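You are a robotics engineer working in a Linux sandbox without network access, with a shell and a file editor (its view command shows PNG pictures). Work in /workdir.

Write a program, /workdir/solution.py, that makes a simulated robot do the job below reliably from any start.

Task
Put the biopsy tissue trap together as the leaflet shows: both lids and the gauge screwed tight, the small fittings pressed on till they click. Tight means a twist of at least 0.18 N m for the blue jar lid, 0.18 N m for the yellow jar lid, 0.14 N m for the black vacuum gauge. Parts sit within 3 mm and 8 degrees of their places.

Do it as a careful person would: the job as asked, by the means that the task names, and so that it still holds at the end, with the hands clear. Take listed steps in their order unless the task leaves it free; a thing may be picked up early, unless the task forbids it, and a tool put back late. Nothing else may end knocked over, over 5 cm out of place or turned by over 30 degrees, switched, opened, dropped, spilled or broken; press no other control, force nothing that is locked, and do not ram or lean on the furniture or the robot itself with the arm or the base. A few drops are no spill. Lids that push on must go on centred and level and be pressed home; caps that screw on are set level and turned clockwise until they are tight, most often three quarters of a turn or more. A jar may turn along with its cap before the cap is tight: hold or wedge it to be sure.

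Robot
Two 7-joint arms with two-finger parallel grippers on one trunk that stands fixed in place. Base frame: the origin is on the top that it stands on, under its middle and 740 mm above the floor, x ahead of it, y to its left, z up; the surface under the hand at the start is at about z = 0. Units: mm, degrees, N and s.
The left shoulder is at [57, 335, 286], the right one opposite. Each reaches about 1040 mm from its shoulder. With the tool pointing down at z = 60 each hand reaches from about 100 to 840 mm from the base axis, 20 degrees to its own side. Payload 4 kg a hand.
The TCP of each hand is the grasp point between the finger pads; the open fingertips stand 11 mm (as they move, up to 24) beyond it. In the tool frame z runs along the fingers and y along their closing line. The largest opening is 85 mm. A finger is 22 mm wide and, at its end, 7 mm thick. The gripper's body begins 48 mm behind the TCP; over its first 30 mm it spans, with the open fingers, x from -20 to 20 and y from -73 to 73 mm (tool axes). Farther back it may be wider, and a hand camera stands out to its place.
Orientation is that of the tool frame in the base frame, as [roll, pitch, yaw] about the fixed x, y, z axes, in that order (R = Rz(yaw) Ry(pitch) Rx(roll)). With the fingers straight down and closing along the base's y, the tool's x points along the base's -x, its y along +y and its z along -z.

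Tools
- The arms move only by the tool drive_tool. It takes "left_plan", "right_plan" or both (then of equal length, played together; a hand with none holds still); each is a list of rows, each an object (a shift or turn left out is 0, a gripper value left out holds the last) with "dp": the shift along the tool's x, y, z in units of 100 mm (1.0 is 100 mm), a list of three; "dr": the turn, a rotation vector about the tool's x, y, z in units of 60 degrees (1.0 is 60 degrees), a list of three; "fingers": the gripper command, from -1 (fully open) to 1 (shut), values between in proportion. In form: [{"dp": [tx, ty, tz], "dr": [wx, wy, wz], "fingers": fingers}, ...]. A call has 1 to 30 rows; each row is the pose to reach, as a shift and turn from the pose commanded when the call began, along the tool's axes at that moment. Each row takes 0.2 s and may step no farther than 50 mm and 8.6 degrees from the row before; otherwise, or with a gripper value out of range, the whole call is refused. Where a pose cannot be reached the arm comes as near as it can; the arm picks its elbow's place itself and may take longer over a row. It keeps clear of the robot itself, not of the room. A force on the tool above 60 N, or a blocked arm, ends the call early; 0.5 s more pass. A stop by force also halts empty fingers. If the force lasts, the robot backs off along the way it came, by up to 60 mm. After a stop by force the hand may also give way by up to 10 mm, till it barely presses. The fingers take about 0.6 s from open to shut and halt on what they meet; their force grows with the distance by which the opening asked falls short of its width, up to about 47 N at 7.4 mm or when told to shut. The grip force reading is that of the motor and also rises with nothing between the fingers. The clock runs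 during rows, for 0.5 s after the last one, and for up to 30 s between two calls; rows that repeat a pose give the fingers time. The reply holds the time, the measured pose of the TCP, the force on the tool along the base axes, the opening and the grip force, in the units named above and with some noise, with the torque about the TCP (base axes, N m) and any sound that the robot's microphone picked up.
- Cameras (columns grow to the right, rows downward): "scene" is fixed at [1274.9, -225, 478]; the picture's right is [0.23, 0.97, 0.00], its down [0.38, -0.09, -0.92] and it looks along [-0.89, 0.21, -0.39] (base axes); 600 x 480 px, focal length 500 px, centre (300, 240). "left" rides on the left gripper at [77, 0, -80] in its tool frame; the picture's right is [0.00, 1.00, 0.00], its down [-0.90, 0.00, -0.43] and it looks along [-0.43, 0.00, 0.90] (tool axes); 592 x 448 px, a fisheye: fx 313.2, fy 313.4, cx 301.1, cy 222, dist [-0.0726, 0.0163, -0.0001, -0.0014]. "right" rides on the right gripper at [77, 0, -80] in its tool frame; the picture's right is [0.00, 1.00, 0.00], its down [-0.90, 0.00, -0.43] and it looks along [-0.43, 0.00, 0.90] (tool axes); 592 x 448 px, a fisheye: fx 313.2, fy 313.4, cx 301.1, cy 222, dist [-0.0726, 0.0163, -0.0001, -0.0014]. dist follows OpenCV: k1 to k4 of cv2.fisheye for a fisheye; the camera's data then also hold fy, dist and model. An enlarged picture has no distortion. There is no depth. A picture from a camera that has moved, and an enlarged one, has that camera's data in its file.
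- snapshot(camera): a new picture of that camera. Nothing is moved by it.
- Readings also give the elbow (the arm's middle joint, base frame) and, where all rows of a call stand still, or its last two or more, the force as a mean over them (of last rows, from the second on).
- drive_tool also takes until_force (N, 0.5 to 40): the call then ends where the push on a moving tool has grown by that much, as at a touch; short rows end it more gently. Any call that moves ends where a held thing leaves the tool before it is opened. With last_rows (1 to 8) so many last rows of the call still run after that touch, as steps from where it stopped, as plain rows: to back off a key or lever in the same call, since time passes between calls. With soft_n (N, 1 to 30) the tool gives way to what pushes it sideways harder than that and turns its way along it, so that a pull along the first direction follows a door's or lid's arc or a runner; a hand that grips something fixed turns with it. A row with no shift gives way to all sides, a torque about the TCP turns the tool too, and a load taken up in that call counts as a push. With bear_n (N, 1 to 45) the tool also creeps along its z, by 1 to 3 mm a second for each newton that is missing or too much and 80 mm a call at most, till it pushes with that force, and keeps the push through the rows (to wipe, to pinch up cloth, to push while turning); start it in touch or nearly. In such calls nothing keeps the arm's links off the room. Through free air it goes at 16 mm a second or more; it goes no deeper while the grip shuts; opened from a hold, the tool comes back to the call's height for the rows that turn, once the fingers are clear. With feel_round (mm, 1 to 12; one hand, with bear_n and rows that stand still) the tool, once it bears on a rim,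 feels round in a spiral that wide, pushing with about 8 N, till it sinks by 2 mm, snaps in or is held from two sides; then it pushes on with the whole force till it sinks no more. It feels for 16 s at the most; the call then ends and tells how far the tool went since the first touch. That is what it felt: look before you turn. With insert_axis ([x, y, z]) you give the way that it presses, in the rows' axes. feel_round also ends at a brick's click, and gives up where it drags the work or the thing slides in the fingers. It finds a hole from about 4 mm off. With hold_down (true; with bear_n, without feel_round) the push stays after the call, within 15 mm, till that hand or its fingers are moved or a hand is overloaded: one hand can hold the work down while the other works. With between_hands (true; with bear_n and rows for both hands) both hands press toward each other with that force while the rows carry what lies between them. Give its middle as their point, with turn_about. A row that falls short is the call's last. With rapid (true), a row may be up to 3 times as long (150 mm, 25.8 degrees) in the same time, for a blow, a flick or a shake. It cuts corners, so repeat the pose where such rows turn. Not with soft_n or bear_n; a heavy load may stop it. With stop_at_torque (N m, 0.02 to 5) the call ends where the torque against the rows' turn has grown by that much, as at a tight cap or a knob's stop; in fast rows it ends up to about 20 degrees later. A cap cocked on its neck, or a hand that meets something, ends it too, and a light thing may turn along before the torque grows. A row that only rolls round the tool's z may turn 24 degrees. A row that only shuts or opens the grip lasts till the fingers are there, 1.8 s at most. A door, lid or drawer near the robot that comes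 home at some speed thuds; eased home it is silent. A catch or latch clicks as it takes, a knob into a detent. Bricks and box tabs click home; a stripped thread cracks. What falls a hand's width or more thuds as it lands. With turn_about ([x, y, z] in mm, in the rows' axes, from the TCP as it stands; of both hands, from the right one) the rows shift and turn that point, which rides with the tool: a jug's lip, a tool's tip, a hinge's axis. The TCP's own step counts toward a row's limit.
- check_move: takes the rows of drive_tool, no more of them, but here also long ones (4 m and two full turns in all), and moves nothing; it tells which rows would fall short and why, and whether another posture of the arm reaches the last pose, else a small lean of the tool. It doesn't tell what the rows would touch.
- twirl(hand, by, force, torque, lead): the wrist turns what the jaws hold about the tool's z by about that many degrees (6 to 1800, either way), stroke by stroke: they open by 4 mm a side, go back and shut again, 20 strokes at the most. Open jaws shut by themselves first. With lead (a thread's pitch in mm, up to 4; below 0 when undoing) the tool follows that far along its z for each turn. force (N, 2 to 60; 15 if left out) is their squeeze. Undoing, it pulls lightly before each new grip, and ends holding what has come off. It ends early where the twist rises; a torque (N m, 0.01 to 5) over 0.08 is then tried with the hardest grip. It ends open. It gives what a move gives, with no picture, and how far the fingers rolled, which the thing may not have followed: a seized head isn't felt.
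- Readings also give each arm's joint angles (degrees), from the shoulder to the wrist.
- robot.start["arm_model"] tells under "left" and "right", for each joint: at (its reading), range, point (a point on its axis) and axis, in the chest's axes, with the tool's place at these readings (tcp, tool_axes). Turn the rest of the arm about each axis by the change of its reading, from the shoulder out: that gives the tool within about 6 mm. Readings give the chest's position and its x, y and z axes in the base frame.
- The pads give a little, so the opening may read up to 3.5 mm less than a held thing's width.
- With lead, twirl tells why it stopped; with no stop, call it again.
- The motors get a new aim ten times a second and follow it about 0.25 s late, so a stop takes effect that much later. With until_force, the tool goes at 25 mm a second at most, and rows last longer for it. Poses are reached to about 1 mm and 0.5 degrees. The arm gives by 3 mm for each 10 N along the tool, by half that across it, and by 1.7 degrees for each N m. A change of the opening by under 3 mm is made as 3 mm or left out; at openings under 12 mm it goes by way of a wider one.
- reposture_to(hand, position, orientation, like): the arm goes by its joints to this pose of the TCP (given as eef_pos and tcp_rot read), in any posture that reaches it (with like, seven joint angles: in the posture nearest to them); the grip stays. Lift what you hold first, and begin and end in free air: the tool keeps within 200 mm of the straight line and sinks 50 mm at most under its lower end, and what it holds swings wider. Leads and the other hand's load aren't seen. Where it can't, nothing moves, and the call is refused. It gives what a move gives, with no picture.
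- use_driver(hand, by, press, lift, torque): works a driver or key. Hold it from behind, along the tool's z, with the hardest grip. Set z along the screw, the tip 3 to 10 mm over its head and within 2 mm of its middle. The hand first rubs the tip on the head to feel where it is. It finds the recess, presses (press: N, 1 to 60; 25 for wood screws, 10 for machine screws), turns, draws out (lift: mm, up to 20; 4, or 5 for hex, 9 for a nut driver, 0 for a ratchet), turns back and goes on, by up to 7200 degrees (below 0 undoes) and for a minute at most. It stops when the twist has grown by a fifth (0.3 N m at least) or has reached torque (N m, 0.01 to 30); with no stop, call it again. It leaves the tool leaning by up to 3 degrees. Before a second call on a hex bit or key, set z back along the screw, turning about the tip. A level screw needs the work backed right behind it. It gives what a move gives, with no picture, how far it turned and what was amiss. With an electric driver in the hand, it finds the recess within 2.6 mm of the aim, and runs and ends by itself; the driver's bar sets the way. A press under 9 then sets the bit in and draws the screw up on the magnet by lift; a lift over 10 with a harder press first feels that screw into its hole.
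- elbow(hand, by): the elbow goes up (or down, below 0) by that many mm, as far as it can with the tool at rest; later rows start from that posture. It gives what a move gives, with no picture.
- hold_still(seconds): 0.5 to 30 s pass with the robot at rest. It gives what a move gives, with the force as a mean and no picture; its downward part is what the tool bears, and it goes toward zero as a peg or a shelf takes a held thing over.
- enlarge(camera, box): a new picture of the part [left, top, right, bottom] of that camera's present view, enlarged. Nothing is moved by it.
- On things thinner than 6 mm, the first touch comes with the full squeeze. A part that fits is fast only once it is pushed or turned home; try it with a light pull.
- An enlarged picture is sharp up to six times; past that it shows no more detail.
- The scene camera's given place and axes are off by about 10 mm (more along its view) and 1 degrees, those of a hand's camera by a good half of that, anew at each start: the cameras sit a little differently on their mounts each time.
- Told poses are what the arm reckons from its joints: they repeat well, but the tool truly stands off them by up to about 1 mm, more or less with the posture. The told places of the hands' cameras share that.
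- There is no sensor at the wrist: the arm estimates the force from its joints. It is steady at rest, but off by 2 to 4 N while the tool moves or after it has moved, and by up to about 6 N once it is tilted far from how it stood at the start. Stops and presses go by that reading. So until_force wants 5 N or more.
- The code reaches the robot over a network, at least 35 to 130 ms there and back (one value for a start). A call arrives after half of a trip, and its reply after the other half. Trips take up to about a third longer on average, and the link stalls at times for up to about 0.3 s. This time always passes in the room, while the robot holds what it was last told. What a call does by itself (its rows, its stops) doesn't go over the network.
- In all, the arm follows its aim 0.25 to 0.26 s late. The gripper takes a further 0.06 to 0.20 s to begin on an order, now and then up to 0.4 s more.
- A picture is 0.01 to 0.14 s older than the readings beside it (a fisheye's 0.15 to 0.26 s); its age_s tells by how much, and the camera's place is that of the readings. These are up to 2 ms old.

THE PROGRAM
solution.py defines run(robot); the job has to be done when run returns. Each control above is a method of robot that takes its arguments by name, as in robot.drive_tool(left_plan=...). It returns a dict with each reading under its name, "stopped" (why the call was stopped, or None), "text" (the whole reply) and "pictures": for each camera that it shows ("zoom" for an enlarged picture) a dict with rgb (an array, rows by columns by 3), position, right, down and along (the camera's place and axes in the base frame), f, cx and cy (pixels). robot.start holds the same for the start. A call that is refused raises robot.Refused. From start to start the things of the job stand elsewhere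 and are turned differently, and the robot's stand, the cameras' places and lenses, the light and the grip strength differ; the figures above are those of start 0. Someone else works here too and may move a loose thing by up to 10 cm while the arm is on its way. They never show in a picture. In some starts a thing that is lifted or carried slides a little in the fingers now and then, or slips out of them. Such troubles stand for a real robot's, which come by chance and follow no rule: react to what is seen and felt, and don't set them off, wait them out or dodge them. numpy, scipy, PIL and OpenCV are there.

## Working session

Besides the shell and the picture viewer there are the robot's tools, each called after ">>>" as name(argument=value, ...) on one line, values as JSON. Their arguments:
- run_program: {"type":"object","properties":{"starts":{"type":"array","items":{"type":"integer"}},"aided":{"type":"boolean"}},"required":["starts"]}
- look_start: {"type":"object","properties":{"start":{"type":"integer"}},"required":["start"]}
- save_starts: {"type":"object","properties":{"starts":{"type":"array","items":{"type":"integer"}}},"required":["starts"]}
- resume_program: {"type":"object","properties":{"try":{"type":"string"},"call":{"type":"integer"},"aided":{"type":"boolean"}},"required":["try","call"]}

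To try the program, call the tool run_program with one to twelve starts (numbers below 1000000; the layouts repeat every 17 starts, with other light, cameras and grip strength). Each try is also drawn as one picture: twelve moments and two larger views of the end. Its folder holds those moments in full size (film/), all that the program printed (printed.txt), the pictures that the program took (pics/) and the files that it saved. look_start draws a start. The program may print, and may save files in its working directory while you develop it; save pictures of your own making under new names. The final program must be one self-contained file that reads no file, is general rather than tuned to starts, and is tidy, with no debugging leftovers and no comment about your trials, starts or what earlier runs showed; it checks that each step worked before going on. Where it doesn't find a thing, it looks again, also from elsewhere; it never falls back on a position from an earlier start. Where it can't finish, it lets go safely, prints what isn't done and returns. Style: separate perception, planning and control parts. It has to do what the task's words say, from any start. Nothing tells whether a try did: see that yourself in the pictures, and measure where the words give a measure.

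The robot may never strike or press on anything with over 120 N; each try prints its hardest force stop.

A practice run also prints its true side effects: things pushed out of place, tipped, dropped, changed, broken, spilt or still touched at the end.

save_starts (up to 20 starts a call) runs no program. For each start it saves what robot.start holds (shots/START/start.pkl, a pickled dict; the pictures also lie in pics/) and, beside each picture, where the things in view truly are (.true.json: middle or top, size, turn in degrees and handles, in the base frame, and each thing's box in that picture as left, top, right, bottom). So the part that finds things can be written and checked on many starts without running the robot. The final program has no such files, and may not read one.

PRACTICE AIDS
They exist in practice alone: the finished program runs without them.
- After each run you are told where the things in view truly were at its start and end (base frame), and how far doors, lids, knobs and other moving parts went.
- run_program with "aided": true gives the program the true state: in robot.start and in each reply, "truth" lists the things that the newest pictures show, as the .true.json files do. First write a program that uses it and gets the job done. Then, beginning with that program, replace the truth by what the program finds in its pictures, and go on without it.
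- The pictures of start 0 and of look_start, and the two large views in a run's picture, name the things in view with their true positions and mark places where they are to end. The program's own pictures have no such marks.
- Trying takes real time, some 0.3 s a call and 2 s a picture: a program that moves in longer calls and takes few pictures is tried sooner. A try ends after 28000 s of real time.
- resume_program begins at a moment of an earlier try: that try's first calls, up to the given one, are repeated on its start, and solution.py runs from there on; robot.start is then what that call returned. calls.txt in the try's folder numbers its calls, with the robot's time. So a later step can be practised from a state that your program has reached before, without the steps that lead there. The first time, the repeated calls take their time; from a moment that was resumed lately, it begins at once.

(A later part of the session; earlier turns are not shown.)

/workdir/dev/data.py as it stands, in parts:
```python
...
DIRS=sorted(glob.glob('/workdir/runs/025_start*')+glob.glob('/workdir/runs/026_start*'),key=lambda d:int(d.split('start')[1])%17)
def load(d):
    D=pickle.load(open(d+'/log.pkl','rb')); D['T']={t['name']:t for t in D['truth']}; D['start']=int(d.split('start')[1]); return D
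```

```bash
cd /workdir; cat src/d_planning.py src/e_control.py
```

```text
# ======================================================================================
# Planning
# ======================================================================================

UPPER_ARM, FOREARM, HAND = 420.8, 314.3, 309.5
CAMERA_AT = np.array([77.0, 0.0, -80.0])
LEFT, RIGHT = 1, -1
OPEN = 85.0


def shoulder(side):
    return SHOULDER * [1, side, 1]


def tool_pose(point, yaw, pitch=0.0, roll=0.0):
    """The tool pointing down with its camera toward `yaw`; a positive pitch lifts the camera."""
    return Pose(turn(z=yaw) @ np.diag([1.0, -1, -1]) @ turn(y=pitch) @ turn(x=roll), point)


def yaw_and_lean(pose):
    """Splits the tool's orientation into a yaw and a following lean about a level axis."""
    axis = np.cross(UP, -pose.axis)
    lean = unit(axis) * np.degrees(np.arctan2(norm(axis), -pose.axis[2]))
    return bearing((turn(*-lean) @ pose.R)[:, 0]), lean


def fingertips(opening):
    """How far the fingertips stand beyond the TCP."""
    return np.sqrt(57.15 ** 2 - (opening / 2 - 5.5) ** 2) - 32.9


def finger_blocks(opening):
    half, tip = opening / 2, fingertips(opening)
    return [block for side in (-1, 1) for block in (
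        Block((-12, 12), (side * (half - 0.5), side * (half + 15)), (tip - 38, tip + 1)),
        Block((-20, 20), (side * half, side * (half + 33)), (tip - 60, tip - 37)))]


def hand_spheres(opening):
    """Spheres (x, y, z, radius) in the tool's frame that make up the hand, and its fingers."""
    half, tip = opening / 2, fingertips(opening)
    fingers = [(9, half + 2, tip - 2, 2), (9, half + 5, tip - 2, 2), (3, half + 3.5, tip - 3.5, 3.5),
               (7.5, half + 4.5, tip - 7, 4), (9.5, half + 4, tip - 15, 2), (9.5, half + 4, tip - 27, 2)]
    fingers += [(4.5, half + 7, tip - back, 7.2) for back in (13, 22, 31)]
    links = [(6, half + 10, tip - 42, 9), (6, half + 25, tip - 51, 9), (12, half + 4, tip - 48, 8),
             (12, half / 2 + 7, -62, 9), (0, max(half + 28, 46), -56, 13), (0, 56, -76, 17),
             (0, 22, -82, 26)]
    body = [(0, 0, -112, 42), (0, 0, -145, 46), (0, 0, -185, 47), (0, 0, -225, 47),
            (0, 0, -265, 48), (0, 0, -HAND, 55), (82, 0, -92, 22), (55, 0, -110, 15),
            (-47, 0, -83, 18), (-47, 0, -104, 18), (62, 26, -146, 29), (62, -26, -146, 29)]
    mirrors = lattice([-1, 1], [-1, 1], [1], [1])[:, None]
    return (np.vstack([np.unique((links * mirrors).reshape(-1, 4), axis=0), body]),
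            (fingers * mirrors).reshape(-1, 4))


def posture(side, pose):
    """The joint angles that reach a pose with the elbow up, and the elbow's place."""
    reach = pose.p - HAND * pose.axis - shoulder(side)
    cosine = (reach @ reach - UPPER_ARM ** 2 - FOREARM ** 2) / (2 * UPPER_ARM * FOREARM)
    bend = np.arccos(np.clip(cosine, -1, 1))
    lift = (np.arctan2(norm(reach[:2]), reach[2])
            - np.arctan2(FOREARM * np.sin(bend), UPPER_ARM + FOREARM * np.cos(bend)))
    swing, (lift, bend) = turn(z=bearing(reach)), np.degrees([lift, bend])
    wrist = (swing @ turn(y=lift + bend)).T @ pose.R @ np.diag([-1.0, -1, 1])
    joints = [-side * bearing(reach), lift, 0.0, bend, side * bearing(wrist[:, 2]),
              np.degrees(np.arccos(np.clip(wrist[2, 2], -1, 1))), side * bearing(wrist[2] * [-1, 1, 1])]
    return np.array(joints), shoulder(side) + UPPER_ARM * (swing @ turn(y=lift))[:, 2]


def strain(side, pose):
    """Zero for a comfortable pose, more near the joints' ends, infinite beyond reach."""
    _, _, _, bend, twist, flex, roll = np.abs(posture(side, pose)[0])
    excess = np.array([(40 - bend) / 20, (bend - 125) / 17, (twist - 80) / 60, (35 - flex) / 23,
                       (flex - 100) / 13, (roll - 100) / 45])
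    return np.inf if excess.max() > 1 else 6 * np.sum(np.maximum(excess, 0) ** 2)


@dataclass
class Option:
    """A pose that one hand could take, with its opening and what speaks against it."""

    side: int
    pose: Pose
    opening: float
    cost: float = 0.0
    then: Pose = None  # where the part that it takes is to end up turned, if anywhere


class Planner:
    """Chooses poses and routes that keep a hand, and what it holds, off the known things."""

    ROOMY = 22.0

    def __init__(self, scene, without=(), load=None):
        self.scene, self.tree = scene, cKDTree(scene.points(without), balanced_tree=False)
        load = np.zeros((0, 3)) if load is None else load[::max(1, len(load) // 70)]
        self.load = np.c_[load, np.zeros(len(load))]

    def clearance(self, side, poses, opening, grazing=False):
        """Per pose, the smallest gap; when `grazing`, the fingers may come near the table."""
        body, fingers = hand_spheres(opening)
        spheres = np.vstack([body, fingers, self.load])
        radii = np.r_[np.full(4, 50.0), spheres[:, 3]]
        centres = np.array([np.vstack([
            np.linspace(posture(side, pose)[1], pose.p - HAND * pose.axis, 6)[1:-1],
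            pose @ spheres[:, :3]]) for pose in poses])
        gaps = np.empty(centres.shape[:2])
        for group in (radii < 10, radii >= 10):
            gaps[:, group] = self.tree.query(
                centres[:, group], distance_upper_bound=radii[group].max() + self.ROOMY)[0]
        counted = slice(4 + len(body) if grazing else None)
        gaps[:, counted] = np.minimum(gaps[:, counted], centres[:, counted, 2] - TRAY_FLOOR)
        return np.minimum((gaps - radii).min(1), self.ROOMY)

    def choose(self, options, least=2.5, approach=(), accept=lambda option: True):
        """The best option that is in reach and clear, as are its poses `approach` farther back."""
        ranked = [(option.cost + strain(option.side, option.pose), option) for option in options]
        best, best_cost = None, np.inf
        for cost, option in sorted(ranked, key=lambda entry: entry[0]):
            if cost + 45 / self.ROOMY >= best_cost:
                break
            poses = [option.pose] + [backed(option.pose, way) for way in approach]
            gap = self.clearance(option.side, poses, option.opening, grazing=True).min()
            if (gap >= least and cost + 45 / gap < best_cost
                    and strain(option.side, poses[-1]) < np.inf and accept(option)):
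                best, best_cost = option, cost + 45 / gap
        return best

    def route(self, side, start, goal, opening):
        """Poses from start to goal that pass low over whatever is in the way."""
        best = self._over_things(side, arc(side, start, goal), opening)
        if best[0] < 0.7:
            inner = min(start.p, goal.p, key=lambda point: norm(point[:2]))
            hub = inner + 130 * heading(np.clip(bearing(inner), -45, 45))
            stops = [start, Pose(start.R, hub), Pose(goal.R, hub), goal]
            path = [pose for a, b in zip(stops, stops[1:]) for pose in arc(side, a, b)]
            best = max(best, self._over_things(side, path, opening), key=lambda entry: entry[0])
        return best[1]

    def _over_things(self, side, path, opening):
        """Lifts a path where needed; gives the share of the wanted gap that it keeps, and it."""
        steps = [norm(b.p - a.p) + norm(turn_of(a.R.T @ b.R)) for a, b in zip(path, path[1:])]
        way = np.r_[0, np.cumsum(steps)]
        first, last = np.maximum(self.clearance(side, [path[0], path[-1]], opening), 4) - 0.5
        wanted = np.minimum(np.minimum(first + 0.3 * way, last + 0.3 * (way[-1] - way)),
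                            self.ROOMY - 0.5)
        lifts = np.zeros(len(path))
        for k, pose in enumerate(path[1:-1], 1):
            widest = -np.inf
            for lift in np.arange(0, 400 - pose.p[2], 12):
                if lift and posture(side, pose.raised(lift))[0][3] < 15:
                    break
                gap = self.clearance(side, [pose.raised(lift)], opening)[0]
                if gap > widest + 1 or gap >= wanted[k]:
                    widest, lifts[k] = gap, lift
                if gap >= wanted[k]:
                    break
        heights = np.array([pose.p[2] for pose in path]) + lifts
        slope = np.maximum(np.abs(way - way[:, None]) - 30, 0)
        heights = (heights - 0.9 * slope).max(1)
        lifted = [pose.raised(height - pose.p[2]) for pose, height in zip(path, heights)]
        kept = (self.clearance(side, lifted, opening) / wanted).min()
        return kept, [lifted[0]] + lifted + [lifted[-1], path[-1]]

    def viewpoint(self, side, point, yaw, opening, distance=190.0, slant=6.0, spread_by=180):
        """A pose, with about that yaw, from which the hand's camera looks at a point."""
        options = []
        for twist, farther, off, pitch in lattice(np.arange(-spread_by, spread_by + 1, 20),
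                                                  [0, 50, 120], [slant, slant + 17], [0, -15, 15]):
            axes = tool_pose((0, 0, 0), yaw + twist, pitch)
            aim = CAMERA_AT + (distance + farther) * turn(y=-off)[:, 2]
            cost = abs(twist) / 25 + farther / 25 + (off - slant) / 8 + abs(pitch) / 6
            options.append(Option(side, axes.shifted(point - axes @ aim), opening, cost))
        screens = self.scene.screens() + [(block, Pose()) for block in TRUNK_SCREENS]
        probes = point + lattice([-12, 12], [-12, 12], [0])

        def in_sight(option):
            eye = option.pose @ CAMERA_AT
            return not any(solid.blocks(pose.inverse @ probes, pose.inverse @ eye).any()
                           for solid, pose in screens)

        best = self.choose(options, 12, accept=in_sight)
        return best and best.pose

    def free_places(self, near, room=42.0):
        """Places on the table or a tray with room around them, the nearest first."""
        cells = ~Plan.grown(~self.scene.table, room + 20)
        places = Plan.cells.reshape(*Plan.size, 2)[::6, ::6][cells[::6, ::6]]
        places = np.c_[places, [self.scene.floor(place) for place in places]]
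        places = places[self.tree.query(places + 8 * UP)[0] > room]
        places = places[Plan.at(self.scene.open_cells(), places)]
        return places[np.argsort(norm(places - near))]

    def widest_stroke(self, side, point, opening):
        """The first and last yaw of the longest free clockwise turn of the tool about a point."""
        yaws = bearing(point - shoulder(side)) + np.arange(140, -141, -5)
        poses = [tool_pose(point, yaw) for yaw in yaws]
        free = self.clearance(side, poses, opening, grazing=True) > 5
        free &= np.isfinite([strain(side, pose) for pose in poses])
        edges = np.flatnonzero(np.diff(np.r_[False, free, False])).reshape(-1, 2)
        first, after = max(edges, key=lambda run: run[1] - run[0], default=(0, 1))
        return yaws[first], yaws[after - 1]


def backed(pose, way):
    """The pose that the tool comes from: back along its axis and, if it leans, higher."""
    return pose.shifted(way * unit(UP - pose.axis))


def arc(side, start, goal):
    """Poses from start to goal on a curve about the shoulder, never across the wrist's end."""
    def polar(pose):
        radial = pose.p - shoulder(side)
        yaw, lean = yaw_and_lean(pose)
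        return np.r_[bearing(radial), norm(radial[:2]), pose.p[2], wrap(yaw - bearing(radial)), lean]

    first, last = polar(start), polar(goal)
    change = np.abs(last - first)
    count = int(np.ceil(max(norm(goal.p - start.p) / 25, (change[3] + norm(change[4:])) / 12, 1)))
    poses = []
    for swing, radius, height, twist, *lean in np.linspace(first, last, count + 1):
        point = shoulder(side) * [1, 1, 0] + radius * heading(swing) + height * UP
        poses.append(tool_pose(point, swing + twist).turned(turn(*lean), point))
    return poses


def gripping(point, axes, width, overhang):
    """The tool, turned as `axes`, with its fingertips `overhang` beyond a point between them."""
    return Pose(axes.R, point + (overhang - fingertips(width)) * axes.axis)


def above(pose, width, point, normal):
    """The pose, moved along a plane's normal just so far that the fingertips clear the plane."""
    corners = pose @ lattice([-11, 11], [-width / 2 - 7, width / 2 + 7], [fingertips(width)])
    return pose.shifted(max(0.0, 1.6 - ((corners - point) @ normal).min()) * normal)


def openings(part):
    """Openings with which to come at a part, each with its cost."""
    return [(min(part.width + 20, OPEN), 0.0), (part.width + 13, 1.5), (part.width + 8, 5.0)]


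def upright_grips(part, pose):
    """Ways to take a standing part from above, as (tool pose, cost)."""
    if part.round:
        leans = [(0, 0)] + [(pitch, 0) for pitch in (-20, -10, 10, 20)]
        for yaw in range(0, 360, 10):
            for pitch, _ in leans:
                tool = gripping(pose @ (0, 0, part.tips + 5), tool_pose(pose.p, yaw, pitch), part.width, 5)
                yield above(tool, part.width, pose.p, UP), abs(pitch) / 1.5
        return
    for flip, along, pitch, roll in lattice([-90, 90], [0, -14, 14], [0, -10, 10, -20, 20, -30, 30],
                                            [0, -10, 10, -20, 20, -30, 30]):
        axes = tool_pose(pose.p, flip, pitch, roll)
        tool = gripping(np.array([0, along, part.waist]), axes, part.width, part.waist - part.tips)
        yield pose @ tool, abs(along) / 3 + np.hypot(pitch, roll) / 3


def lying_grips(part, pose, floor, slants):
    """Ways to take a toppled part across its axis, the hand slanting toward the part's top.

    Gives (tool pose, slant, the level axis about which the part has to be turned upright).
    """
    free = abs(pose.axis[2]) > 0.98
    for toward in range(0, 360, 20) if free else [bearing(pose.axis)]:
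        for slant in slants:
            for yaw, pitch in ((toward, -slant), (toward + 180, slant)):
                tool = gripping(pose @ (0, 0, part.waist), tool_pose(pose.p, yaw, pitch), part.width, 7)
                yield above(tool, part.width, floor * UP, UP), slant, heading(toward - 90)


def set_down(part, pose, place):
    """The part, turned as in that pose, resting with its core over a place."""
    lowest = (pose @ part.shape.points)[:, 2].min()
    return pose.shifted(place - np.r_[(pose @ part.core)[:2], lowest])


# ======================================================================================
# Control
# ======================================================================================

class Slipped(Trouble):
    """The held part has left the fingers."""


class Link:
    """The connection to the robot: its latest readings and the sounds heard so far."""

    def __init__(self, robot):
        self.robot, self.readings, self.sounds = robot, dict(robot.start), []

    def call(self, tool, **arguments):
        try:
            reply = getattr(self.robot, tool)(**arguments)
        except self.robot.Refused as refusal:
            raise Trouble(f"{tool} was refused: {refusal}") from refusal
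        self.readings.update(reply)
        self.sounds += [line for line in reply["text"].splitlines() if line.startswith("heard")]
        return reply

    def clicked_since(self, mark):
        return any("snap" in sound or "click" in sound for sound in self.sounds[mark:])


class Arm:
    """One arm with its gripper and its camera."""

    def __init__(self, link, name, side):
        self.link, self.name, self.side = link, name, side
        self.camera = Camera()
        self.lens = Picture(link.robot.start["pictures"][name], Camera())
        self.lens_at = self.pose.inverse @ self.lens.told
        self.aim = self.pose  # the pose that the arm was last told to take
        self.part, self.held = None, None  # what it holds, and its pose in the tool's frame

    def reading(self, key):
        return self.link.readings[f"{self.name}_{key}"]

    @property
    def pose(self):
        angles = Rotation.from_euler("xyz", self.reading("tcp_rot"), degrees=True)
        return Pose(angles.as_matrix(), self.reading("eef_pos"))

    @property
    def opening(self):
        return float(np.clip(self.reading("opening"), 0, OPEN))

    @property
    def yaw(self):
        return yaw_and_lean(self.pose)[0]

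    @property
    def load(self):
        """The points of what it holds, in the tool's frame."""
        return self.part and self.held @ self.part.shape.points

    def _drive(self, rows, **options):
        """Plays rows; gives why they ended early, or None."""
        stop = self.link.call("drive_tool", **{f"{self.name}_plan": rows}, **options)["stopped"]
        if stop and "left the tool" in stop and self.part:
            self.aim = self.pose
            raise Slipped(f"the {self.part.name} slipped out of the fingers")
        return stop

    def _row(self, pose):
        step = self.aim.inverse @ pose
        return {"dp": (step.p / 100).tolist(), "dr": (turn_of(step.R) / 60).tolist()}

    def follow(self, poses, stride=40.0, opening=None, **options):
        """Moves through poses in rows at most a stride long; gives why it stopped, or None."""
        dense = []
        for start, end in zip([self.aim] + poses, poses):
            change = turn_of(start.R.T @ end.R)
            count = int(np.ceil(max(norm(end.p - start.p) / stride, norm(change) / 7.5, 1e-9)))
            dense += [Pose(start.R @ turn(*share * change), start.p + share * (end.p - start.p))
                      for share in np.arange(1, count + 1) / count]
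        for first in range(0, len(dense), 30):
            chunk = dense[first:first + 30]
            rows = [self._row(pose) for pose in chunk]
            if opening is not None:
                rows[0]["fingers"] = 1 - 2 * opening / OPEN
            stop, reached = self._drive(rows, **options), self.pose
            miss, twist = reached.p - chunk[-1].p, turn_of(reached.R @ chunk[-1].R.T)
            # The aim is not reported; while the arm runs free it is pulled toward the readings.
            self.aim = reached if stop or norm(miss) > 3 else Pose(
                turn(*0.35 * twist) @ chunk[-1].R, chunk[-1].p + 0.35 * miss)
            if stop:
                return stop
        return None

    def move(self, poses, stride=40.0, opening=None):
        """Moves through free air and comes to rest."""
        stop = self.follow(poses + poses[-1:], stride, opening)
        if stop:
            raise Trouble(f"the {self.name} hand was stopped on its way: {stop}")
        if norm(self.pose.p - poses[-1].p) > 5:
            raise Trouble(f"the {self.name} hand fell short of its goal")

    def centre(self, pose, within=0.35):
        """Comes down onto a pose, again if need be, till the hand is right over it."""
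        for _ in range(4):
            self.move([pose])
            if norm((self.pose.p - pose.p)[:2]) < within:
                return
            self.move([pose.raised(3)])
        self.move([pose])

    def feel(self, pose, force=6.0, stride=3.0):
        """Moves slowly toward a pose; True if it meets something first."""
        return self.follow([pose], stride, until_force=force) is not None

    def set_fingers(self, opening):
        self._drive([{"fingers": 1 - 2 * float(opening) / OPEN}] * 2)

    def grip(self, part):
        self.set_fingers(0)
        if not part.width - 5 < self.opening < part.width + 2.5:
            raise Trouble(f"the fingers shut to {self.opening:.0f} mm on the {part.name}")

    def release(self, opening):
        self.part = self.held = None
        self.set_fingers(opening)

    def bear(self, force, rows=4, more=0.0):
        """Pushes along the tool with a force that is `more` above the last one."""
        # Pushing makes the arm creep away from its shoulder; this leans it back.
        inward = self.pose.R.T @ unit((shoulder(self.side) - self.pose.p) * [1, 1, 0])
        self._drive([{"dp": (inward * 0.06 * more / 100).tolist()}] * rows, bear_n=force)
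        self.aim = self.pose

    def roll(self, angle, stride, **options):
        """Turns the tool about its axis; gives how far it went and whether it was stopped."""
        before, count = self.reading("joint angles")[6], int(np.ceil(abs(angle) / stride))
        rows = [{"dr": [0, 0, float(angle * k / count / 60)]} for k in range(1, count + 1)]
        start = self.pose
        stop = self._drive(rows, **options)
        self.aim = self.pose
        went = turn_of(start.R.T @ self.pose.R)[2]
        guess = np.sign(angle) * abs(self.reading("joint angles")[6] - before)
        return guess + wrap(went - guess), stop is not None

    def lift_elbow(self):
        """Brings the elbow back up if it has sunk."""
        if self.reading("elbow")[2] < posture(self.side, self.pose)[1][2] - 25:
            self.link.call("elbow", hand=self.name, by=400)

    def reposture(self, pose):
        angles = Rotation.from_matrix(pose.R).as_euler("xyz", degrees=True)
        self.link.call("reposture_to", hand=self.name, position=pose.p.tolist(),
                       orientation=angles.tolist(), like=posture(self.side, pose)[0].tolist())
        self.aim = self.pose

    def _picture(self, data, screens):
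        own = [(block, self.pose) for block in finger_blocks(self.opening)]
        return Picture(data, self.camera, own + list(screens))

    def snapshot(self, screens=()):
        data = self.link.call("snapshot", camera=self.name)["pictures"][self.name]
        return self._picture(data, screens)

    def enlarge(self, box, screens=()):
        box = [float(edge) for edge in box]
        data = self.link.call("enlarge", camera=self.name, box=box)["pictures"]["zoom"]
        return self._picture(data, screens)

    def zoom(self, points, margin, screens=()):
        """An enlarged picture of some points and a margin around them."""
        local = (self.pose @ self.lens_at @ self.camera.mount).inverse @ points
        pixels, size = self.lens.pixels(local), np.array(self.lens.rgb.shape[1::-1])
        half = np.ptp(pixels, axis=0).max() / 2 + margin * self.lens.focal[0] / norm(local).mean()
        half = np.clip(half, 40, 0.4 * size.min())
        middle = np.clip((pixels.min(0) + pixels.max(0)) / 2, half, size - half)
        return self.enlarge(np.r_[middle - half, middle + half], screens)
```

```bash
cd /workdir; cat dev/lib.py dev/data.py dev/mont.py; echo ------; cat /tmp/t4.py; echo -----; ls dev runs | head -120
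```

```text
import glob,sys,time,pickle,json
sys.path.insert(0,'/workdir/dev')
for f in sorted(glob.glob('/workdir/src/[a-y]_*.py')): exec(compile(open(f).read(),f,'exec'))
from data import DIRS,load
from mont import mont
np.set_printoptions(precision=2,suppress=True,linewidth=200)
def overlay(pic,items,up=1,col=(255,0,255)):
    im=cv2.resize(np.ascontiguousarray(pic.rgb),None,fx=up,fy=up,interpolation=cv2.INTER_CUBIC)
    for shape,pose in items:
        pts,_,_=seen_outline(shape,pose,pic,max(.5,3/up/pic.scale(pose.p)))
        for u in ((pic.project(pose@pts)+.5)*up).astype(int):
            if 0<=u[0]<im.shape[1] and 0<=u[1]<im.shape[0]: im[u[1],u[0]]=col
    return im
def truth_of(T,name):
    c=[t for n,t in T.items() if all(w in n for w in name.split()) and not(name=='float' and 'cage' in n)]
    return c[0] if c else None
def survey(d):
    """pictures of a logged survey, mounts fitted to the true stand"""
    D=load(d); cams={h:Camera() for h in('left','right')}
    P=[Picture(l['pic'],cams[l['hand']]) for l in D['log']]
    for p in P:
        if p.bend is not None: p.screens.append((Block((-500,500),(12,500),(50,60)),p.told))
    t=D['T']['trap stand']; R=turn(z=t['yaw']); S=Pose(R,[*t['centre'][:2],0])
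    for h,c in cams.items():
        Q=[p for p in P if p.camera is c and p.bend is None]; c.balance(Q); Q=in_view(STAND,S,Q)
        calibrate(c,Q,S,.01)
        D['q'+h]=match(STAND,S,Q,1)[0]
    return D,P,S,cams
import pickle,glob,re,numpy as np
DIRS=sorted(glob.glob('/workdir/runs/025_start*')+glob.glob('/workdir/runs/026_start*'),key=lambda d:int(d.split('start')[1])%17)
def load(d):
    D=pickle.load(open(d+'/log.pkl','rb')); D['T']={t['name']:t for t in D['truth']}; D['start']=int(d.split('start')[1]); return D
import sys,numpy as np
from PIL import Image
def mont(files,out,cols=2,scale=1.0):
    ims=[Image.open(f).convert('RGB') if isinstance(f,str) else Image.fromarray(f) for f in files]
    if scale!=1: ims=[i.resize((int(i.width*scale),int(i.height*scale)),Image.LANCZOS) for i in ims]
    w=max(i.width for i in ims); h=max(i.height for i in ims)
    rows=(len(ims)+cols-1)//cols
    m=Image.new('RGB',(w*cols,h*rows))
    for k,i in enumerate(ims): m.paste(i,((k%cols)*w,(k//cols)*h))
    m.save(out)
if __name__=='__main__':
    mont(sys.argv[4:],sys.argv[1],int(sys.argv[2]),float(sys.argv[3]))
------
import sys; sys.path.insert(0,'/workdir/dev')
from lib import *
ORDER=sorted(PARTS.values(),key=lambda p:(p.colour=='',p.colour=='grey',['vacuum gauge','float cage'].count(p.name)==0,-p.shape.radius))
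for d in DIRS[int(sys.argv[1])::2]:
    D,P,S,cams=survey(d); T=D['T']; tiles=[p for p in P if p.bend is None]
    tb,tr,L=pickle.load(open(f"/tmp/s{D['start']}.pkl",'rb')); L=Pose(*L); tr=[Pose(*t) for t in tr]
    for p in P: p.screens.append((LEAFLET.solids[1],L))
    tb=find_table(P); bulk=find_bulk(P); within=~Plan.grown(bulk,5)&Plan.under(tb,-4)&(np.min([norm(Plan.cells-c)-r for c,r in (((0,0),40),((60,330),52),((60,-330),52))],0)>0).reshape(Plan.size)&~Plan.under(S@STAND.points,3)&~Plan.under(L@LEAFLET.points,3)
    floor=lambda q: 4.*any((np.abs((t.inverse@[*q[:2],0])[:2])<TRAY_HALF).all() for t in tr)
    res={}; out=[]; t0=time.time()
    for part in ORDER:
        t1=time.time(); s,pose=find_part(part,tiles,within,floor); t=truth_of(T,part.name)
        if pose is None: out.append(part.name+' NONE'); continue
        res[part.name]=(pose.R,pose.p); c=pose@[0,0,part.shape.height/2]; e=norm(c-t['centre']); within&=~Plan.under(pose@part.shape.points,4)
        bad=e>3.5 or abs(pose.tilt-t['tilt'])>8
        out.append(f"{part.name.split()[-1][:4]} {s*100:.0f}"+(f" BAD(e{e:.0f} t{pose.tilt:.0f}/{t['tilt']})" if bad else '')+(f" [{time.time()-t1:.0f}s]" if time.time()-t1>4 else ''))
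    cv2.imwrite(f"/tmp/w{D['start']}.png",np.uint8(within[::-1,::-1])*200+np.uint8(bulk&Plan.under(tb))[::-1,::-1]*90)
    pickle.dump(res,open(f"/tmp/p{D['start']}.pkl",'wb'))
    print(D['start'],*out,f"{time.time()-t0:.0f}s",flush=True)
-----
dev:
base0.py
base1.py
data.py
e1.py
e10.py
e11.py
e12.py
e13.py
e14.py
e15.py
e2.py
e3.py
e4.py
e5.py
e6.py
e7.py
e8.py
e9.py
geo.py
lib.py
m1.py
m2.py
m3.py
m4.py
m5.py
mont.py
pr.sh
util.py

runs:
002_start0
003_start0
004_start0
005_start0
006_start0
007_start0
008_start0
009_start0
010_start0
011_start0
012_start0
013_start0
014_start0
015_start0
016_start0
017_start0
018_start0
019_start0
020_start0
021_start0
022_start0
023_start0
024_start0
025_start0
025_start2
025_start28
026_start18
026_start20
026_start21
026_start22
026_start23
026_start24
026_start25
026_start26
026_start27
026_start29
026_start30
026_start31
027_start0
027_start28
```

View /workdir/start0/pics/000_scene.png

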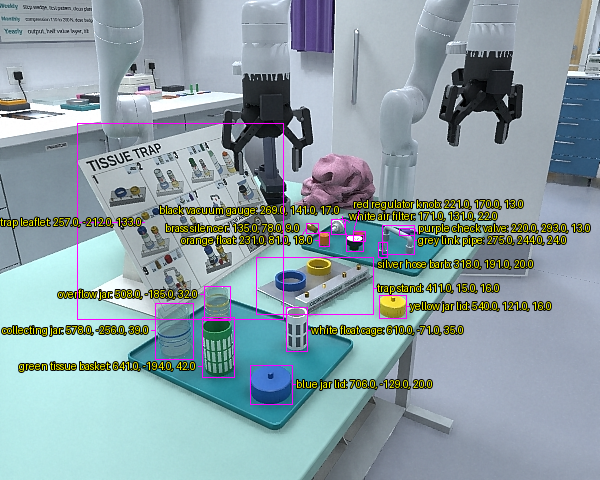

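```bash
cd /workdir; cat dev/base1.py | head -230; ls -la dev/e1[0-5].py
```

```text
import numpy as np, time, pickle, json
from scipy.spatial.transform import Rotation as Rot
from PIL import Image
np.set_printoptions(precision=2, suppress=True, linewidth=200)
QUIET=False
UP=np.array([0,0,1.])
def rpy(r): return Rot.from_euler('xyz', r, degrees=True).as_matrix()
def turn(v): return Rot.from_rotvec(np.asarray(v,float),degrees=True).as_matrix()
def rotvec(R): return Rot.from_matrix(R).as_rotvec(degrees=True)
def wrap(a): return (a+180)%360-180
def unit(v):
    v=np.array(v,float); return v/np.linalg.norm(v)
FLIP=np.diag([1.,-1,-1])
def down(yaw,lean=(0,0)): return turn([lean[0],lean[1],0])@turn([0,0,yaw])@FLIP
def split(R):
    z=-R[:,2]; ax=np.cross(UP,z); s=np.linalg.norm(ax)
    lean=ax/s*np.degrees(np.arctan2(s,z[2])) if s>1e-9 else np.zeros(3)
    M=turn(-lean)@R
    return np.degrees(np.arctan2(M[1,0],M[0,0])),lean[:2]
class Arm:
    def __init__(s,rig,name):
        s.rig=rig; s.name=name; s.side=1 if name=='left' else -1
        s.S=np.array([60,330*s.side,285.8])
    def get(s,k): return s.rig.r[s.name+'_'+k]
    @property
    def p(s): return np.array(s.get('eef_pos'),float)
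    @property
    def R(s): return rpy(s.get('tcp_rot'))
    @property
    def q(s): return np.array(s.get('joint angles'),float)
    def ik(s,p,R):
        L1,L2,L3=420.8,314.3,309.5
        d=p-L3*R[:,2]-s.S; az=np.arctan2(d[1],d[0]); c=(d@d-L1**2-L2**2)/(2*L1*L2)
        q4=np.arccos(np.clip(c,-1,1)); q2=np.arctan2(np.hypot(d[0],d[1]),d[2])-np.arctan2(L2*np.sin(q4),L1+L2*np.cos(q4))
        M=Rot.from_euler('ZY',[az,q2+q4]).as_matrix().T@R@np.diag([-1.,-1,1])
        a,b,c=Rot.from_matrix(M).as_euler('ZYZ')
        return np.degrees([-s.side*az,q2,0,q4,s.side*a,b,s.side*c])
    cmd=None
    def call(s,fn,v=True,**kw):
        r=getattr(s.rig.robot,fn)(**kw); s.rig.r=r; s.cmd=None; s.show(fn,v); return r
    def drive(s,rows,v=True,**kw): return s.call('drive_tool',v,**{s.name+'_plan':rows},**kw)
    def follow(s,poses,f=None,v=False,**kw):
        for k in range(0,len(poses),30):
            p0,R0=s.cmd or (s.p,s.R); rows=[]
            for p,R in poses[k:k+30]:
                row={'dp':[float(x) for x in R0.T@(p-p0)/100],'dr':[float(x) for x in rotvec(R0.T@R)/60]}
                if f is not None: row['fingers']=f
                rows.append(row)
            r=s.drive(rows,v,**kw)
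            if r['stopped']: break
            s.cmd=(p+.35*(s.p-p),turn(.35*rotvec(s.R@R.T))@R) if np.linalg.norm(s.p-p)<2.5 else None
            s.err=s.p-p
        return r
    def line(s,p,R,step=40,rate=7.5):
        p0,R0=s.p,s.R; y0,l0=split(R0); y1,l1=split(R)
        az=lambda x: np.degrees(np.arctan2(*(x-s.S)[1::-1]))
        y0=az(p0)+wrap(y0-az(p0)+s.side*s.q[6]*1)-s.side*s.q[6]; y1=az(p)+wrap(y1-az(p))
        n=int(max(1,np.ceil(np.linalg.norm(p-p0)/step),np.ceil((abs(y1-y0)+np.linalg.norm(l1-l0))/rate)))
        return [(p0+(p-p0)*t,down(y0+(y1-y0)*t,l0+(l1-l0)*t)) for t in np.arange(1,n+1)/n]
    def go(s,p,R=None,f=None,step=40,hold=0,**kw):
        p=np.array(p,float); R=s.R if R is None else R
        return s.follow(s.line(p,R,step)+[(p,R)]*hold,f,**kw)
    def fine(s,p,R=None,n=2):
        p=np.array(p,float); R=s.R if R is None else R
        for _ in range(n):
            if np.linalg.norm(s.p-p)<0.25 and np.linalg.norm(rotvec(s.R.T@R))<0.2: break
            s.follow([(p,R)]*2)
    def repost(s,p,R):
        p=np.array(p,float)
        return s.call('reposture_to',hand=s.name,position=[float(x) for x in p],orientation=[float(x) for x in Rot.from_matrix(R).as_euler('xyz',degrees=True)],like=[float(x) for x in s.ik(p,R)])
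    def show(s,fn='',v=True):
        r=s.rig.r; y,l=split(s.R)
        extra=[l.split('; the commanded')[0].replace('the force on the tool changed by as much as was asked','touch') for l in r['text'].split('\n') if not l.startswith(('clock','left_','right_','chest')) and 'joints allow' not in l]
        if 'out of reach' in r['text'] or (v and not QUIET) or (not QUIET and [e for e in extra if 'head pan' not in e]): print(f"{r['clock']} {s.name[0]} {fn[:5]} p={s.p} y={y:.1f} F={s.get('ft_force')} Mz={s.get('moment')[2]} op={s.get('opening')} ff={s.get('finger_force')}",*extra)
    def cam(s):
        c=dict(FISH); p,R=s.p,s.R
        c['position']=p+R@[77,0,-80.]; c['right']=R[:,1]; c['down']=R@[-0.902,0,-0.431]; c['along']=R@[-0.431,0,0.902]
        return c
    def zoom(s,P,rad,tag=''):
        c=s.cam(); u=proj(c,P)[0]; k=rad*c['f']/np.linalg.norm(np.array(P)-c['position'])
        pic=s.rig.robot.enlarge(camera=s.name,box=[float(x) for x in np.clip([u[0]-k,u[1]-k,u[0]+k,u[1]+k],0,[592,448,592,448])])['pictures']['zoom']
        s.keep(pic,tag)
    def snap(s,tag=''):
        s.keep(s.rig.robot.snapshot(camera=s.name)['pictures'][s.name],tag)
    def keep(s,pic,tag):
        s.rig.log.append(dict(pic=pic,hand=s.name,tag=tag,p=s.p,R=s.R,q=s.q,opening=s.get('opening')))
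    def view(s,P,yaw,dist,lean=(0,0),off=15):
        R=down(yaw,lean); ray=np.array([-np.sin(np.radians(off)),0,np.cos(np.radians(off))])
        s.go(np.array(P)-R@(np.array([77,0,-80.])+dist*ray),R,hold=1)
class Rig:
    def __init__(s,robot):
        s.robot=robot; s.r=robot.start; s.L=Arm(s,'left'); s.Rt=Arm(s,'right'); s.log=[]
    def save(s,name='log.pkl'):
        pickle.dump(dict(log=s.log,truth=s.robot.start.get('truth')),open(name,'wb'))
def proj(cam,P):
    A=np.array([cam['right'],cam['down'],cam['along']])
    q=(np.atleast_2d(P)-np.array(cam['position']))@A.T
    if cam.get('model')=='fisheye':
        r=np.hypot(q[:,0],q[:,1])+1e-9; th=np.arctan2(r,q[:,2]); k=cam['dist']
        d=th*(1+k[0]*th**2+k[1]*th**4+k[2]*th**6+k[3]*th**8)
        return np.c_[cam['f']*d*q[:,0]/r+cam['cx'],cam['fy']*d*q[:,1]/r+cam['cy']]
    return np.c_[cam['f']*q[:,0]/q[:,2]+cam['cx'],cam['f']*q[:,1]/q[:,2]+cam['cy']]
def tip(w): return 24-(56.9-np.sqrt(57.15**2-(w/2-5.5)**2))
def fc(w): return float(np.clip(1-w/42.5,-1,1))
def still(A,n=2,f=None,**kw): return A.drive([{} if f is None else {'fingers':f}]*n,**kw)
def dz(A,d,n=1,**kw): return A.drive([{'dp':[0,0,d*(i+1)/n/100]} for i in range(n)],**kw)
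SP=np.array([411.3,14.15,0]); SR=turn([0,0,124])
def S(x,y,z=0): return SP+SR@[x,y,z]
def pick(A,xy,top,depth,w,yaw,lift=150,f=1):
    p=np.r_[xy,top-depth+tip(w)]; R=down(yaw)
    A.go(np.r_[xy,max(A.p[2],lift)],R,f=fc(min(85,w+24)),hold=1)
    A.go(p+[0,0,30],R,hold=1); A.go(p,R,step=15,hold=1); still(A,2,f)
    A.go(np.r_[xy,lift],R,step=30)
def film(g,P,rad=70,tag=''):
    c=SCENE; u=proj(c,P)[0]; k=rad*.55
    r=g.robot.enlarge(camera='scene',box=[u[0]-k*1.25,u[1]-k,u[0]+k*1.25,u[1]+k]); return r
def truth(g,*names):
    r=g.robot.snapshot(camera='scene')
    for t in r['truth']:
        if any(n in t['name'] for n in names): print('   TRUTH',*[v for k,v in t.items() if k not in('size','box')])
SCENE={"position": [1274.9, -225.0, 478.0], "right": [0.2316, 0.9728, 0.0], "down": [0.3824, -0.091, -0.9195], "along": [-0.8945, 0.2129, -0.3931], "f": 500.0, "cx": 300.0, "cy": 240.0}
FISH={"f": 313.2, "cx": 301.1, "cy": 222.0, "fy": 313.4, "dist": [-0.0726, 0.0163, -0.0001, -0.0014], "model": "fisheye"}
def yaws(g,*names):
    r=g.robot.snapshot(camera='scene'); print('     ',[(t['yaw'],t['centre'][2],t['foot_top_z']) for t in r['truth'] if any(n in t['name'] for n in names)])
-rw-r--r-- 1 agent agent 1528 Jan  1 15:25 dev/e10.py
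-rw-r--r-- 1 agent agent 1743 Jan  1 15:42 dev/e11.py
-rw-r--r-- 1 agent agent 2614 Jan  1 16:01 dev/e12.py
-rw-r--r-- 1 agent agent  380 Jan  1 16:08 dev/e13.py
-rw-r--r-- 1 agent agent 1006 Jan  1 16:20 dev/e14.py
-rw-r--r-- 1 agent agent  523 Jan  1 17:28 dev/e15.py
```

```bash
cd /workdir; cat dev/e15.py; python3 - <<'E'
import sys; sys.path.insert(0,'dev')
from data import *
for d in DIRS:
    D=load(d); T=D['T']
    s=T['trap stand']; l=T['trap leaflet']
    print(D['start'], 'stand',s['centre'][:2],s['yaw'],'leaflet',l['centre'][:2],l['yaw'], [ (n,t['centre']) for n,t in T.items() if not any(w in n for w in ('jar','basket','float','valve','filter','pipe','gauge','barb','knob','silencer','trap '))])
E
```

```text
def pose(yaw,pitch=0): return down(yaw)@turn([0,pitch,0])
QUIET=True
def run(robot):
    g=Rig(robot); R=pose(0,10)
    st=lambda A,x,y: np.array([x,y*A.side,470])-R@[77,0,-80]
    for A in (g.L,g.Rt): A.follow([(A.p+[0,0,(380-A.p[2])*k/4],A.R) for k in range(1,5)])
    for A in (g.L,g.Rt): A.repost(st(A,420,400),R)
    A=g.L
    for p,yaw,pitch in [((300,200,330),35,-30),((330,60,330),10,-35),((200,230,200),60,-25),((180,160,150),45,-10)]:
        A.go(p,pose(yaw,pitch),hold=2); print(A.p,A.q); A.snap()
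    g.save()
0 stand [411.0, 15.0] 124.0 leaflet [257.0, -212.0] 139.0 []
18 stand [421.0, 12.0] 126.0 leaflet [245.0, -195.0] 132.0 []
2 stand [436.0, 35.0] -55.0 leaflet [287.0, 241.0] 45.0 []
20 stand [488.0, 53.0] -131.0 leaflet [250.0, -187.0] 134.0 []
21 stand [468.0, 57.0] 14.0 leaflet [288.0, -236.0] 141.0 []
22 stand [490.0, 30.0] 43.0 leaflet [258.0, -203.0] 129.0 []
23 stand [476.0, 70.0] 136.0 leaflet [297.0, -247.0] 127.0 []
24 stand [441.0, 40.0] -33.0 leaflet [236.0, -176.0] 134.0 []
25 stand [441.0, 47.0] -104.0 leaflet [216.0, -234.0] 130.0 []
26 stand [436.0, 17.0] 72.0 leaflet [270.0, -195.0] 137.0 []
27 stand [437.0, 33.0] 70.0 leaflet [252.0, -182.0] 137.0 []
28 stand [355.0, -42.0] 63.0 leaflet [200.0, -216.0] 133.0 []
29 stand [450.0, 49.0] 84.0 leaflet [222.0, -170.0] 137.0 []
30 stand [430.0, 60.0] 60.0 leaflet [246.0, -199.0] 126.0 []
31 stand [426.0, 25.0] 136.0 leaflet [268.0, -196.0] 133.0 []
```

```bash
cd /workdir; cat dev/e14.py; cat dev/e12.py; cat dev/e11.py; grep -l "Mz" runs/0{19,20,21,22,23}_start0/printed.txt; head -c 3500 runs/021_start0/printed.txt
```

```text
def pose(yaw,pitch=0): return down(yaw)@turn([0,pitch,0])
QUIET=True
def run(robot):
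    g=Rig(robot); R=pose(0,10); truth={}
    def note(r):
        for t in r.get('truth',[]): truth.setdefault(t['name'],t)
    note(robot.start)
    st=lambda A,x,y: np.array([x,y*A.side,470])-R@[77,0,-80]
    for A in (g.L,g.Rt): A.follow([(A.p+[0,0,(380-A.p[2])*k/4],A.R) for k in range(1,5)])
    for A in (g.L,g.Rt): A.repost(st(A,420,400),R)
    for A in (g.L,g.Rt):
        for x,y in [(420,400),(740,200),(580,150),(390,150),(200,170)]:
            A.go(st(A,x,y),R,hold=1)
            if np.linalg.norm(A.p-st(A,x,y))>3: print('short',x,y)
            r=robot.snapshot(camera=A.name); note(r); A.keep(r['pictures'][A.name],'fish')
            for x0 in (70,300):
                A.keep(robot.enlarge(camera=A.name,box=[x0,30,x0+230,260])['pictures']['zoom'],'tile')
        A.go(st(A,420,400),R)
    pickle.dump(dict(log=g.log,truth=list(truth.values())),open('log.pkl','wb'))
    print(len(truth),g.r['clock'])
def up(A):
    p=A.p; t=A.rig.r['clock']; A.call('elbow',v=False,hand=A.name,by=400); print('  elbow',A.get('elbow'),A.q,A.p-p,A.rig.r['clock']-t)
def run(robot):
    g=Rig(robot); L,A=g.L,g.Rt
    A.go(A.p+[0,0,50]); A.go([590,-150,120],down(40)); print(A.get('elbow'),A.q); up(A)
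    pick(A,[590,-150],4+22,13,18,40,lift=170)
    def put(name,tg,z,top,w,yaw=34):
        A.go(np.r_[tg,190],down(yaw),hold=1); A.go(np.r_[tg,z+6],hold=1); A.fine(np.r_[tg,z+6])
        dz(A,20,10,until_force=7); tr(g,name); still(A,2,fc(w+12)); A.go(np.r_[tg,top+60],v=False)
        press(A,tg,top,yaw); tr(g,name); tr(g,'lid')
    put('valve',np.array([409.3,-37]),99+9+tip(18),124,18)
    u=turn([0,0,-45])@[1,0,0]; G=np.array([170.8,130.7,22])+(20-23.5)*u
    A.go([400,50,230],down(20),f=fc(54)); A.go(G+[0,0,190],down(-45)); up(A)
    A.go(G+[0,0,70],hold=1); A.go(G+[0,0,tip(36)-9],hold=1,step=15); still(A,2,1)
    A.go(G+[0,0,200]); H=np.array([590,-150,22.]); a=108
    A.go([450,100,230],down(30)); A.go(H+[0,0,190],down(a)); up(A); A.go(H+[0,0,tip(36)-9+6],hold=1); dz(A,10,5,until_force=6); still(A,2,fc(54))
    A.go(H+[0,0,70]); tr(g,'filter')
    def at(P,pitch,s=6): R=pose(a,pitch); return (P-(tip(36)-s)*R[:,2],R)
    A.follow([at(H+[0,0,40],-33*k/5) for k in range(1,6)],v=True); print(A.get('elbow'),A.q)
    A.follow([at(H+[0,0,40-10*k],-33) for k in (1,2,3,4,4)],v=True); still(A,2,1); tr(g,'filter')
    A.follow([at(H+[0,0,10*k],-33) for k in (1,2,3)]+[at(H+[0,0,30],-33+90*k/13) for k in range(1,14)]+[at(H+[0,0,k],57) for k in (20,10,10)],v=True); print(A.get('elbow'),A.q); tr(g,'filter')
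    A.follow([at(H+[0,0,10-2*k],57) for k in range(1,8)],v=True,until_force=6); tr(g,'filter')
    still(A,2,fc(54)); p=A.p; R=A.R; A.follow([(p-R[:,2]*10*k+[0,0,8*k],R) for k in range(1,6)],v=True); t=tr(g,'filter')
    A.go([590,-150,120],down(40)); up(A)
    pick(A,t['centre'][:2],4+24,9,36,40,lift=190)
    put('filter',np.array([363.6,32.8]),85+15+tip(36),124,36)
    A.go([400,50,240],down(20),f=fc(36)); A.go([275.8,244.2,200],down(16.3)); up(A)
    pick(A,[275.8,244.2],38,6,12,16.3,lift=210)
    tg=np.array([386.5,-2.1]); z=123+28+tip(12)
    A.go(np.r_[tg,210],down(123.2),hold=1); up(A); A.go(np.r_[tg,z+6],hold=1); A.fine(np.r_[tg,z+6]); A.snap('pipe')
    dz(A,20,10,until_force=7); tr(g,'pipe'); still(A,2,fc(30)); A.go(np.r_[tg,230],v=False)
    press(A,tg,156,123.2); tr(g,'pipe'); tr(g,'valve'); tr(g,'filter')
    press(A,np.array([409.3,-37])+[-3,5],156,123.2); tr(g,'pipe')
    press(A,np.array([363.6,32.8])-[-3,5],156,123.2); tr(g,'pipe')
    A.go(A.p+[0,0,50]); film(g,np.r_[tg,100],140)
def run(robot):
    g=Rig(robot); L,A=g.L,g.Rt
    press(L,S(-78,-46)[:2],55,-56); tr(g,'barb')
    L.go(L.p+[0,0,120],v=False); L.go([330,380,350],down(0),f=-1)
    tg=S(-30,-46)[:2]
    A.go(np.r_[tg,200],down(70),f=fc(48)); 
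    for k in range(6):
        A.go(np.r_[tg,59],down(70),hold=1); still(A,2,1,v=False)
        r=roll(A,70,5,stop_at_torque=.4); print(rel(g,'gauge','stand'))
        still(A,2,fc(48),v=False)
        if r['stopped']: print(r['text'][-300:]); break
    A.go(np.r_[tg,200])
    # valve
    u=turn([0,0,94])@[1,0,0]; G=np.array([220.1,293,13])+(12-16.5)*u
    A.go([300,200,200],down(94),f=fc(36))
    A.go(G+[0,0,70],hold=1); A.go(G+[0,0,tip(18)-6],hold=1,step=15); still(A,2,1)
    A.go(G+[0,0,190]); H=np.array([590,-150,13.]); a=108
    A.go([450,100,210],down(100)); A.go(H+[0,0,190],down(a)); A.go(H+[0,0,tip(18)-6+6],hold=1); dz(A,10,5,until_force=6); still(A,2,fc(36)); tr(g,'valve')
    A.go(H+[0,0,60])
    def at(P,pitch,s=1.5): R=pose(a,pitch); return (P-(tip(18)-s)*R[:,2],R)
    A.follow([at(H+[0,0,40],-33*k/5) for k in range(1,6)],v=True)
    A.follow([at(H+[0,0,40-10*k],-33) for k in (1,2,3,4,4)],v=True); still(A,2,1); tr(g,'valve'); film(g,H,140)
    A.follow([at(H+[0,0,10*k],-33) for k in (1,2,3)]+[at(H+[0,0,30],-33+90*k/13) for k in range(1,14)]+[at(H+[0,0,k],57) for k in (20,10,10)],v=True); print(A.q); tr(g,'valve')
    A.follow([at(H+[0,0,10-2*k],57) for k in range(1,7)],v=True,until_force=6); tr(g,'valve'); film(g,H,140)
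    still(A,2,fc(36)); p=A.p; R=A.R; A.follow([(p-R[:,2]*10*k+[0,0,5*k],R) for k in range(1,6)],v=True); tr(g,'valve')
    r=robot.check_move(right_plan=[{'dp':[0,0,-1.]},{'dp':[0,0,-1.],'dr':[0,-.9,0]},{'dp':[0,0,-9.],'dr':[0,-.9,0]}]); print(list(r),r['text'])
runs/019_start0/printed.txt
runs/020_start0/printed.txt
runs/021_start0/printed.txt
runs/023_start0/printed.txt
624.1 l drive p=[493.5 -24.7  79.6] y=-55.9 F=[-0.6, 0.0, 0.2] Mz=-0.02 op=0.0 ff=37.1 stopped in row 8 (left hand): touch
625.5 l drive p=[494.  -25.6  79.4] y=-55.9 F=[-2.6, 1.3, 15.8] Mz=0.02 op=0.0 ff=36.8
627.0 l drive p=[493.5 -25.   78.3] y=-55.9 F=[-2.7, 3.6, 24.1] Mz=-0.03 op=0.0 ff=36.4 heard: snap
    barb [([493.0, -25.0, 38.0], 101.0, 0, [22.0, 54.0])]
643.5 r drive p=[466.6  14.8  58.9] y=0.2 F=[3.5, 0.2, 0.8] Mz=0.03 op=38.0 ff=47.0
(-146.0, 123.0, [467.0, 15.0, 36.0], [23.0, 49.0], 0, [412.0, 14.0, 16.0])
653.0 r drive p=[466.5  14.7  59.5] y=-0.3 F=[1.1, 1.2, -0.6] Mz=0.18 op=38.0 ff=46.5
(144.0, 123.0, [467.0, 15.0, 35.0], [22.0, 48.0], 0, [412.0, 14.0, 16.0])
662.4 r drive p=[467.   14.9  58.7] y=0.4 F=[3.0, 0.3, 0.3] Mz=0.39 op=37.5 ff=45.7
(74.0, 123.0, [467.0, 15.0, 35.0], [22.0, 48.0], 0, [412.0, 14.0, 16.0])
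670.4 r drive p=[466.4  14.3  59. ] y=52.6 F=[0.2, -0.6, -0.2] Mz=0.15 op=37.5 ff=46.0 stopped in row 5 (right hand): the torque grew by the amount asked
(57.0, 123.0, [466.0, 14.0, 35.0], [22.0, 48.0], 0, [411.0, 15.0, 16.0])
w: [430.0, -277.0, 479.9]
right joints allow a turn about the tool's z of: [230.0, -210.0]
chest position: [-0.0, 0.0, 285.8]
chest axes: [[1.0, 0.0, 0.0], [0.0, 1.0, 0.0], [0.0, 0.0, 1.0]]
stopped in row 5 (right hand): the torque grew by the amount asked; the commanded pose is now the measured one
680.2 r drive p=[217.9 289.3  35.9] y=94.3 F=[-2.0, 0.1, 7.3] Mz=0.24 op=17.7 ff=46.8
690.9 r drive p=[ 589.9 -151.1   37.2] y=108.2 F=[-0.3, 0.6, 1.3] Mz=0.32 op=17.7 ff=47.3 stopped in row 3 (right hand): touch
692.3 r drive p=[ 590.  -151.    37.2] y=108.2 F=[0.0, 0.8, 0.9] Mz=0.31 op=36.1 ff=0.0
    valve [([587.0, -151.0, 13.0], -161.0, 90, [1.0, 25.0])]
695.2 r drive p=[ 586.8 -138.7   71.8] y=107.7 F=[1.9, -0.2, 1.1] Mz=0.01 op=36.1 ff=0.1
696.8 r drive p=[ 586.  -137.9   31.5] y=108.2 F=[0.9, 1.0, 3.5] Mz=-0.08 op=36.1 ff=0.0
698.3 r drive p=[ 586.  -138.    31.6] y=108.2 F=[0.8, 0.9, 3.5] Mz=-0.06 op=17.7 ff=46.9
    valve [([590.0, -150.0, 13.0], -160.0, 90, [0.0, 25.0])]
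703.0 r drive p=[ 595.6 -168.2   35.5] y=107.9 F=[-1.4, 2.0, 0.0] Mz=0.17 op=17.7 ff=46.6
[-33.3 101.7 -94.1  62.6  45.4  79.5  85.5]
    valve [([590.0, -150.0, 23.0], -106.0, 2, [7.0, 40.0])]
704.6 r drive p=[ 595.5 -168.2   32.9] y=107.9 F=[-2.0, 1.4, 0.6] Mz=0.1 op=17.7 ff=46.5 stopped in row 4 (right hand): touch
    valve [([590.0, -150.0, 21.0], -106.0, 2, [4.0, 38.0])]
706.1 r drive p=[ 595.5 -168.3   32.9] y=107.9 F=[-1.5, 1.2, 0.2] Mz=0.1 op=36.3 ff=0.0
707.9 r drive p=[ 609.1 -207.6   84.4] y=107.9 F=[-1.5, 2.2, -0.4] Mz=0.11 op=36.3 ff=0.1
    valve [([590.0, -150.0, 21.0], -106.0, 0, [4.0, 37.0])]
['stopped', 'text', 'right hand would fall short', 'truth', 'pictures'] right hand would fall short: row 3 (row 3: joint 4 at its end (1 is at the shoulder); short by 541.0 mm and 0.0 degrees; no clear posture reaches the last pose from here)
```

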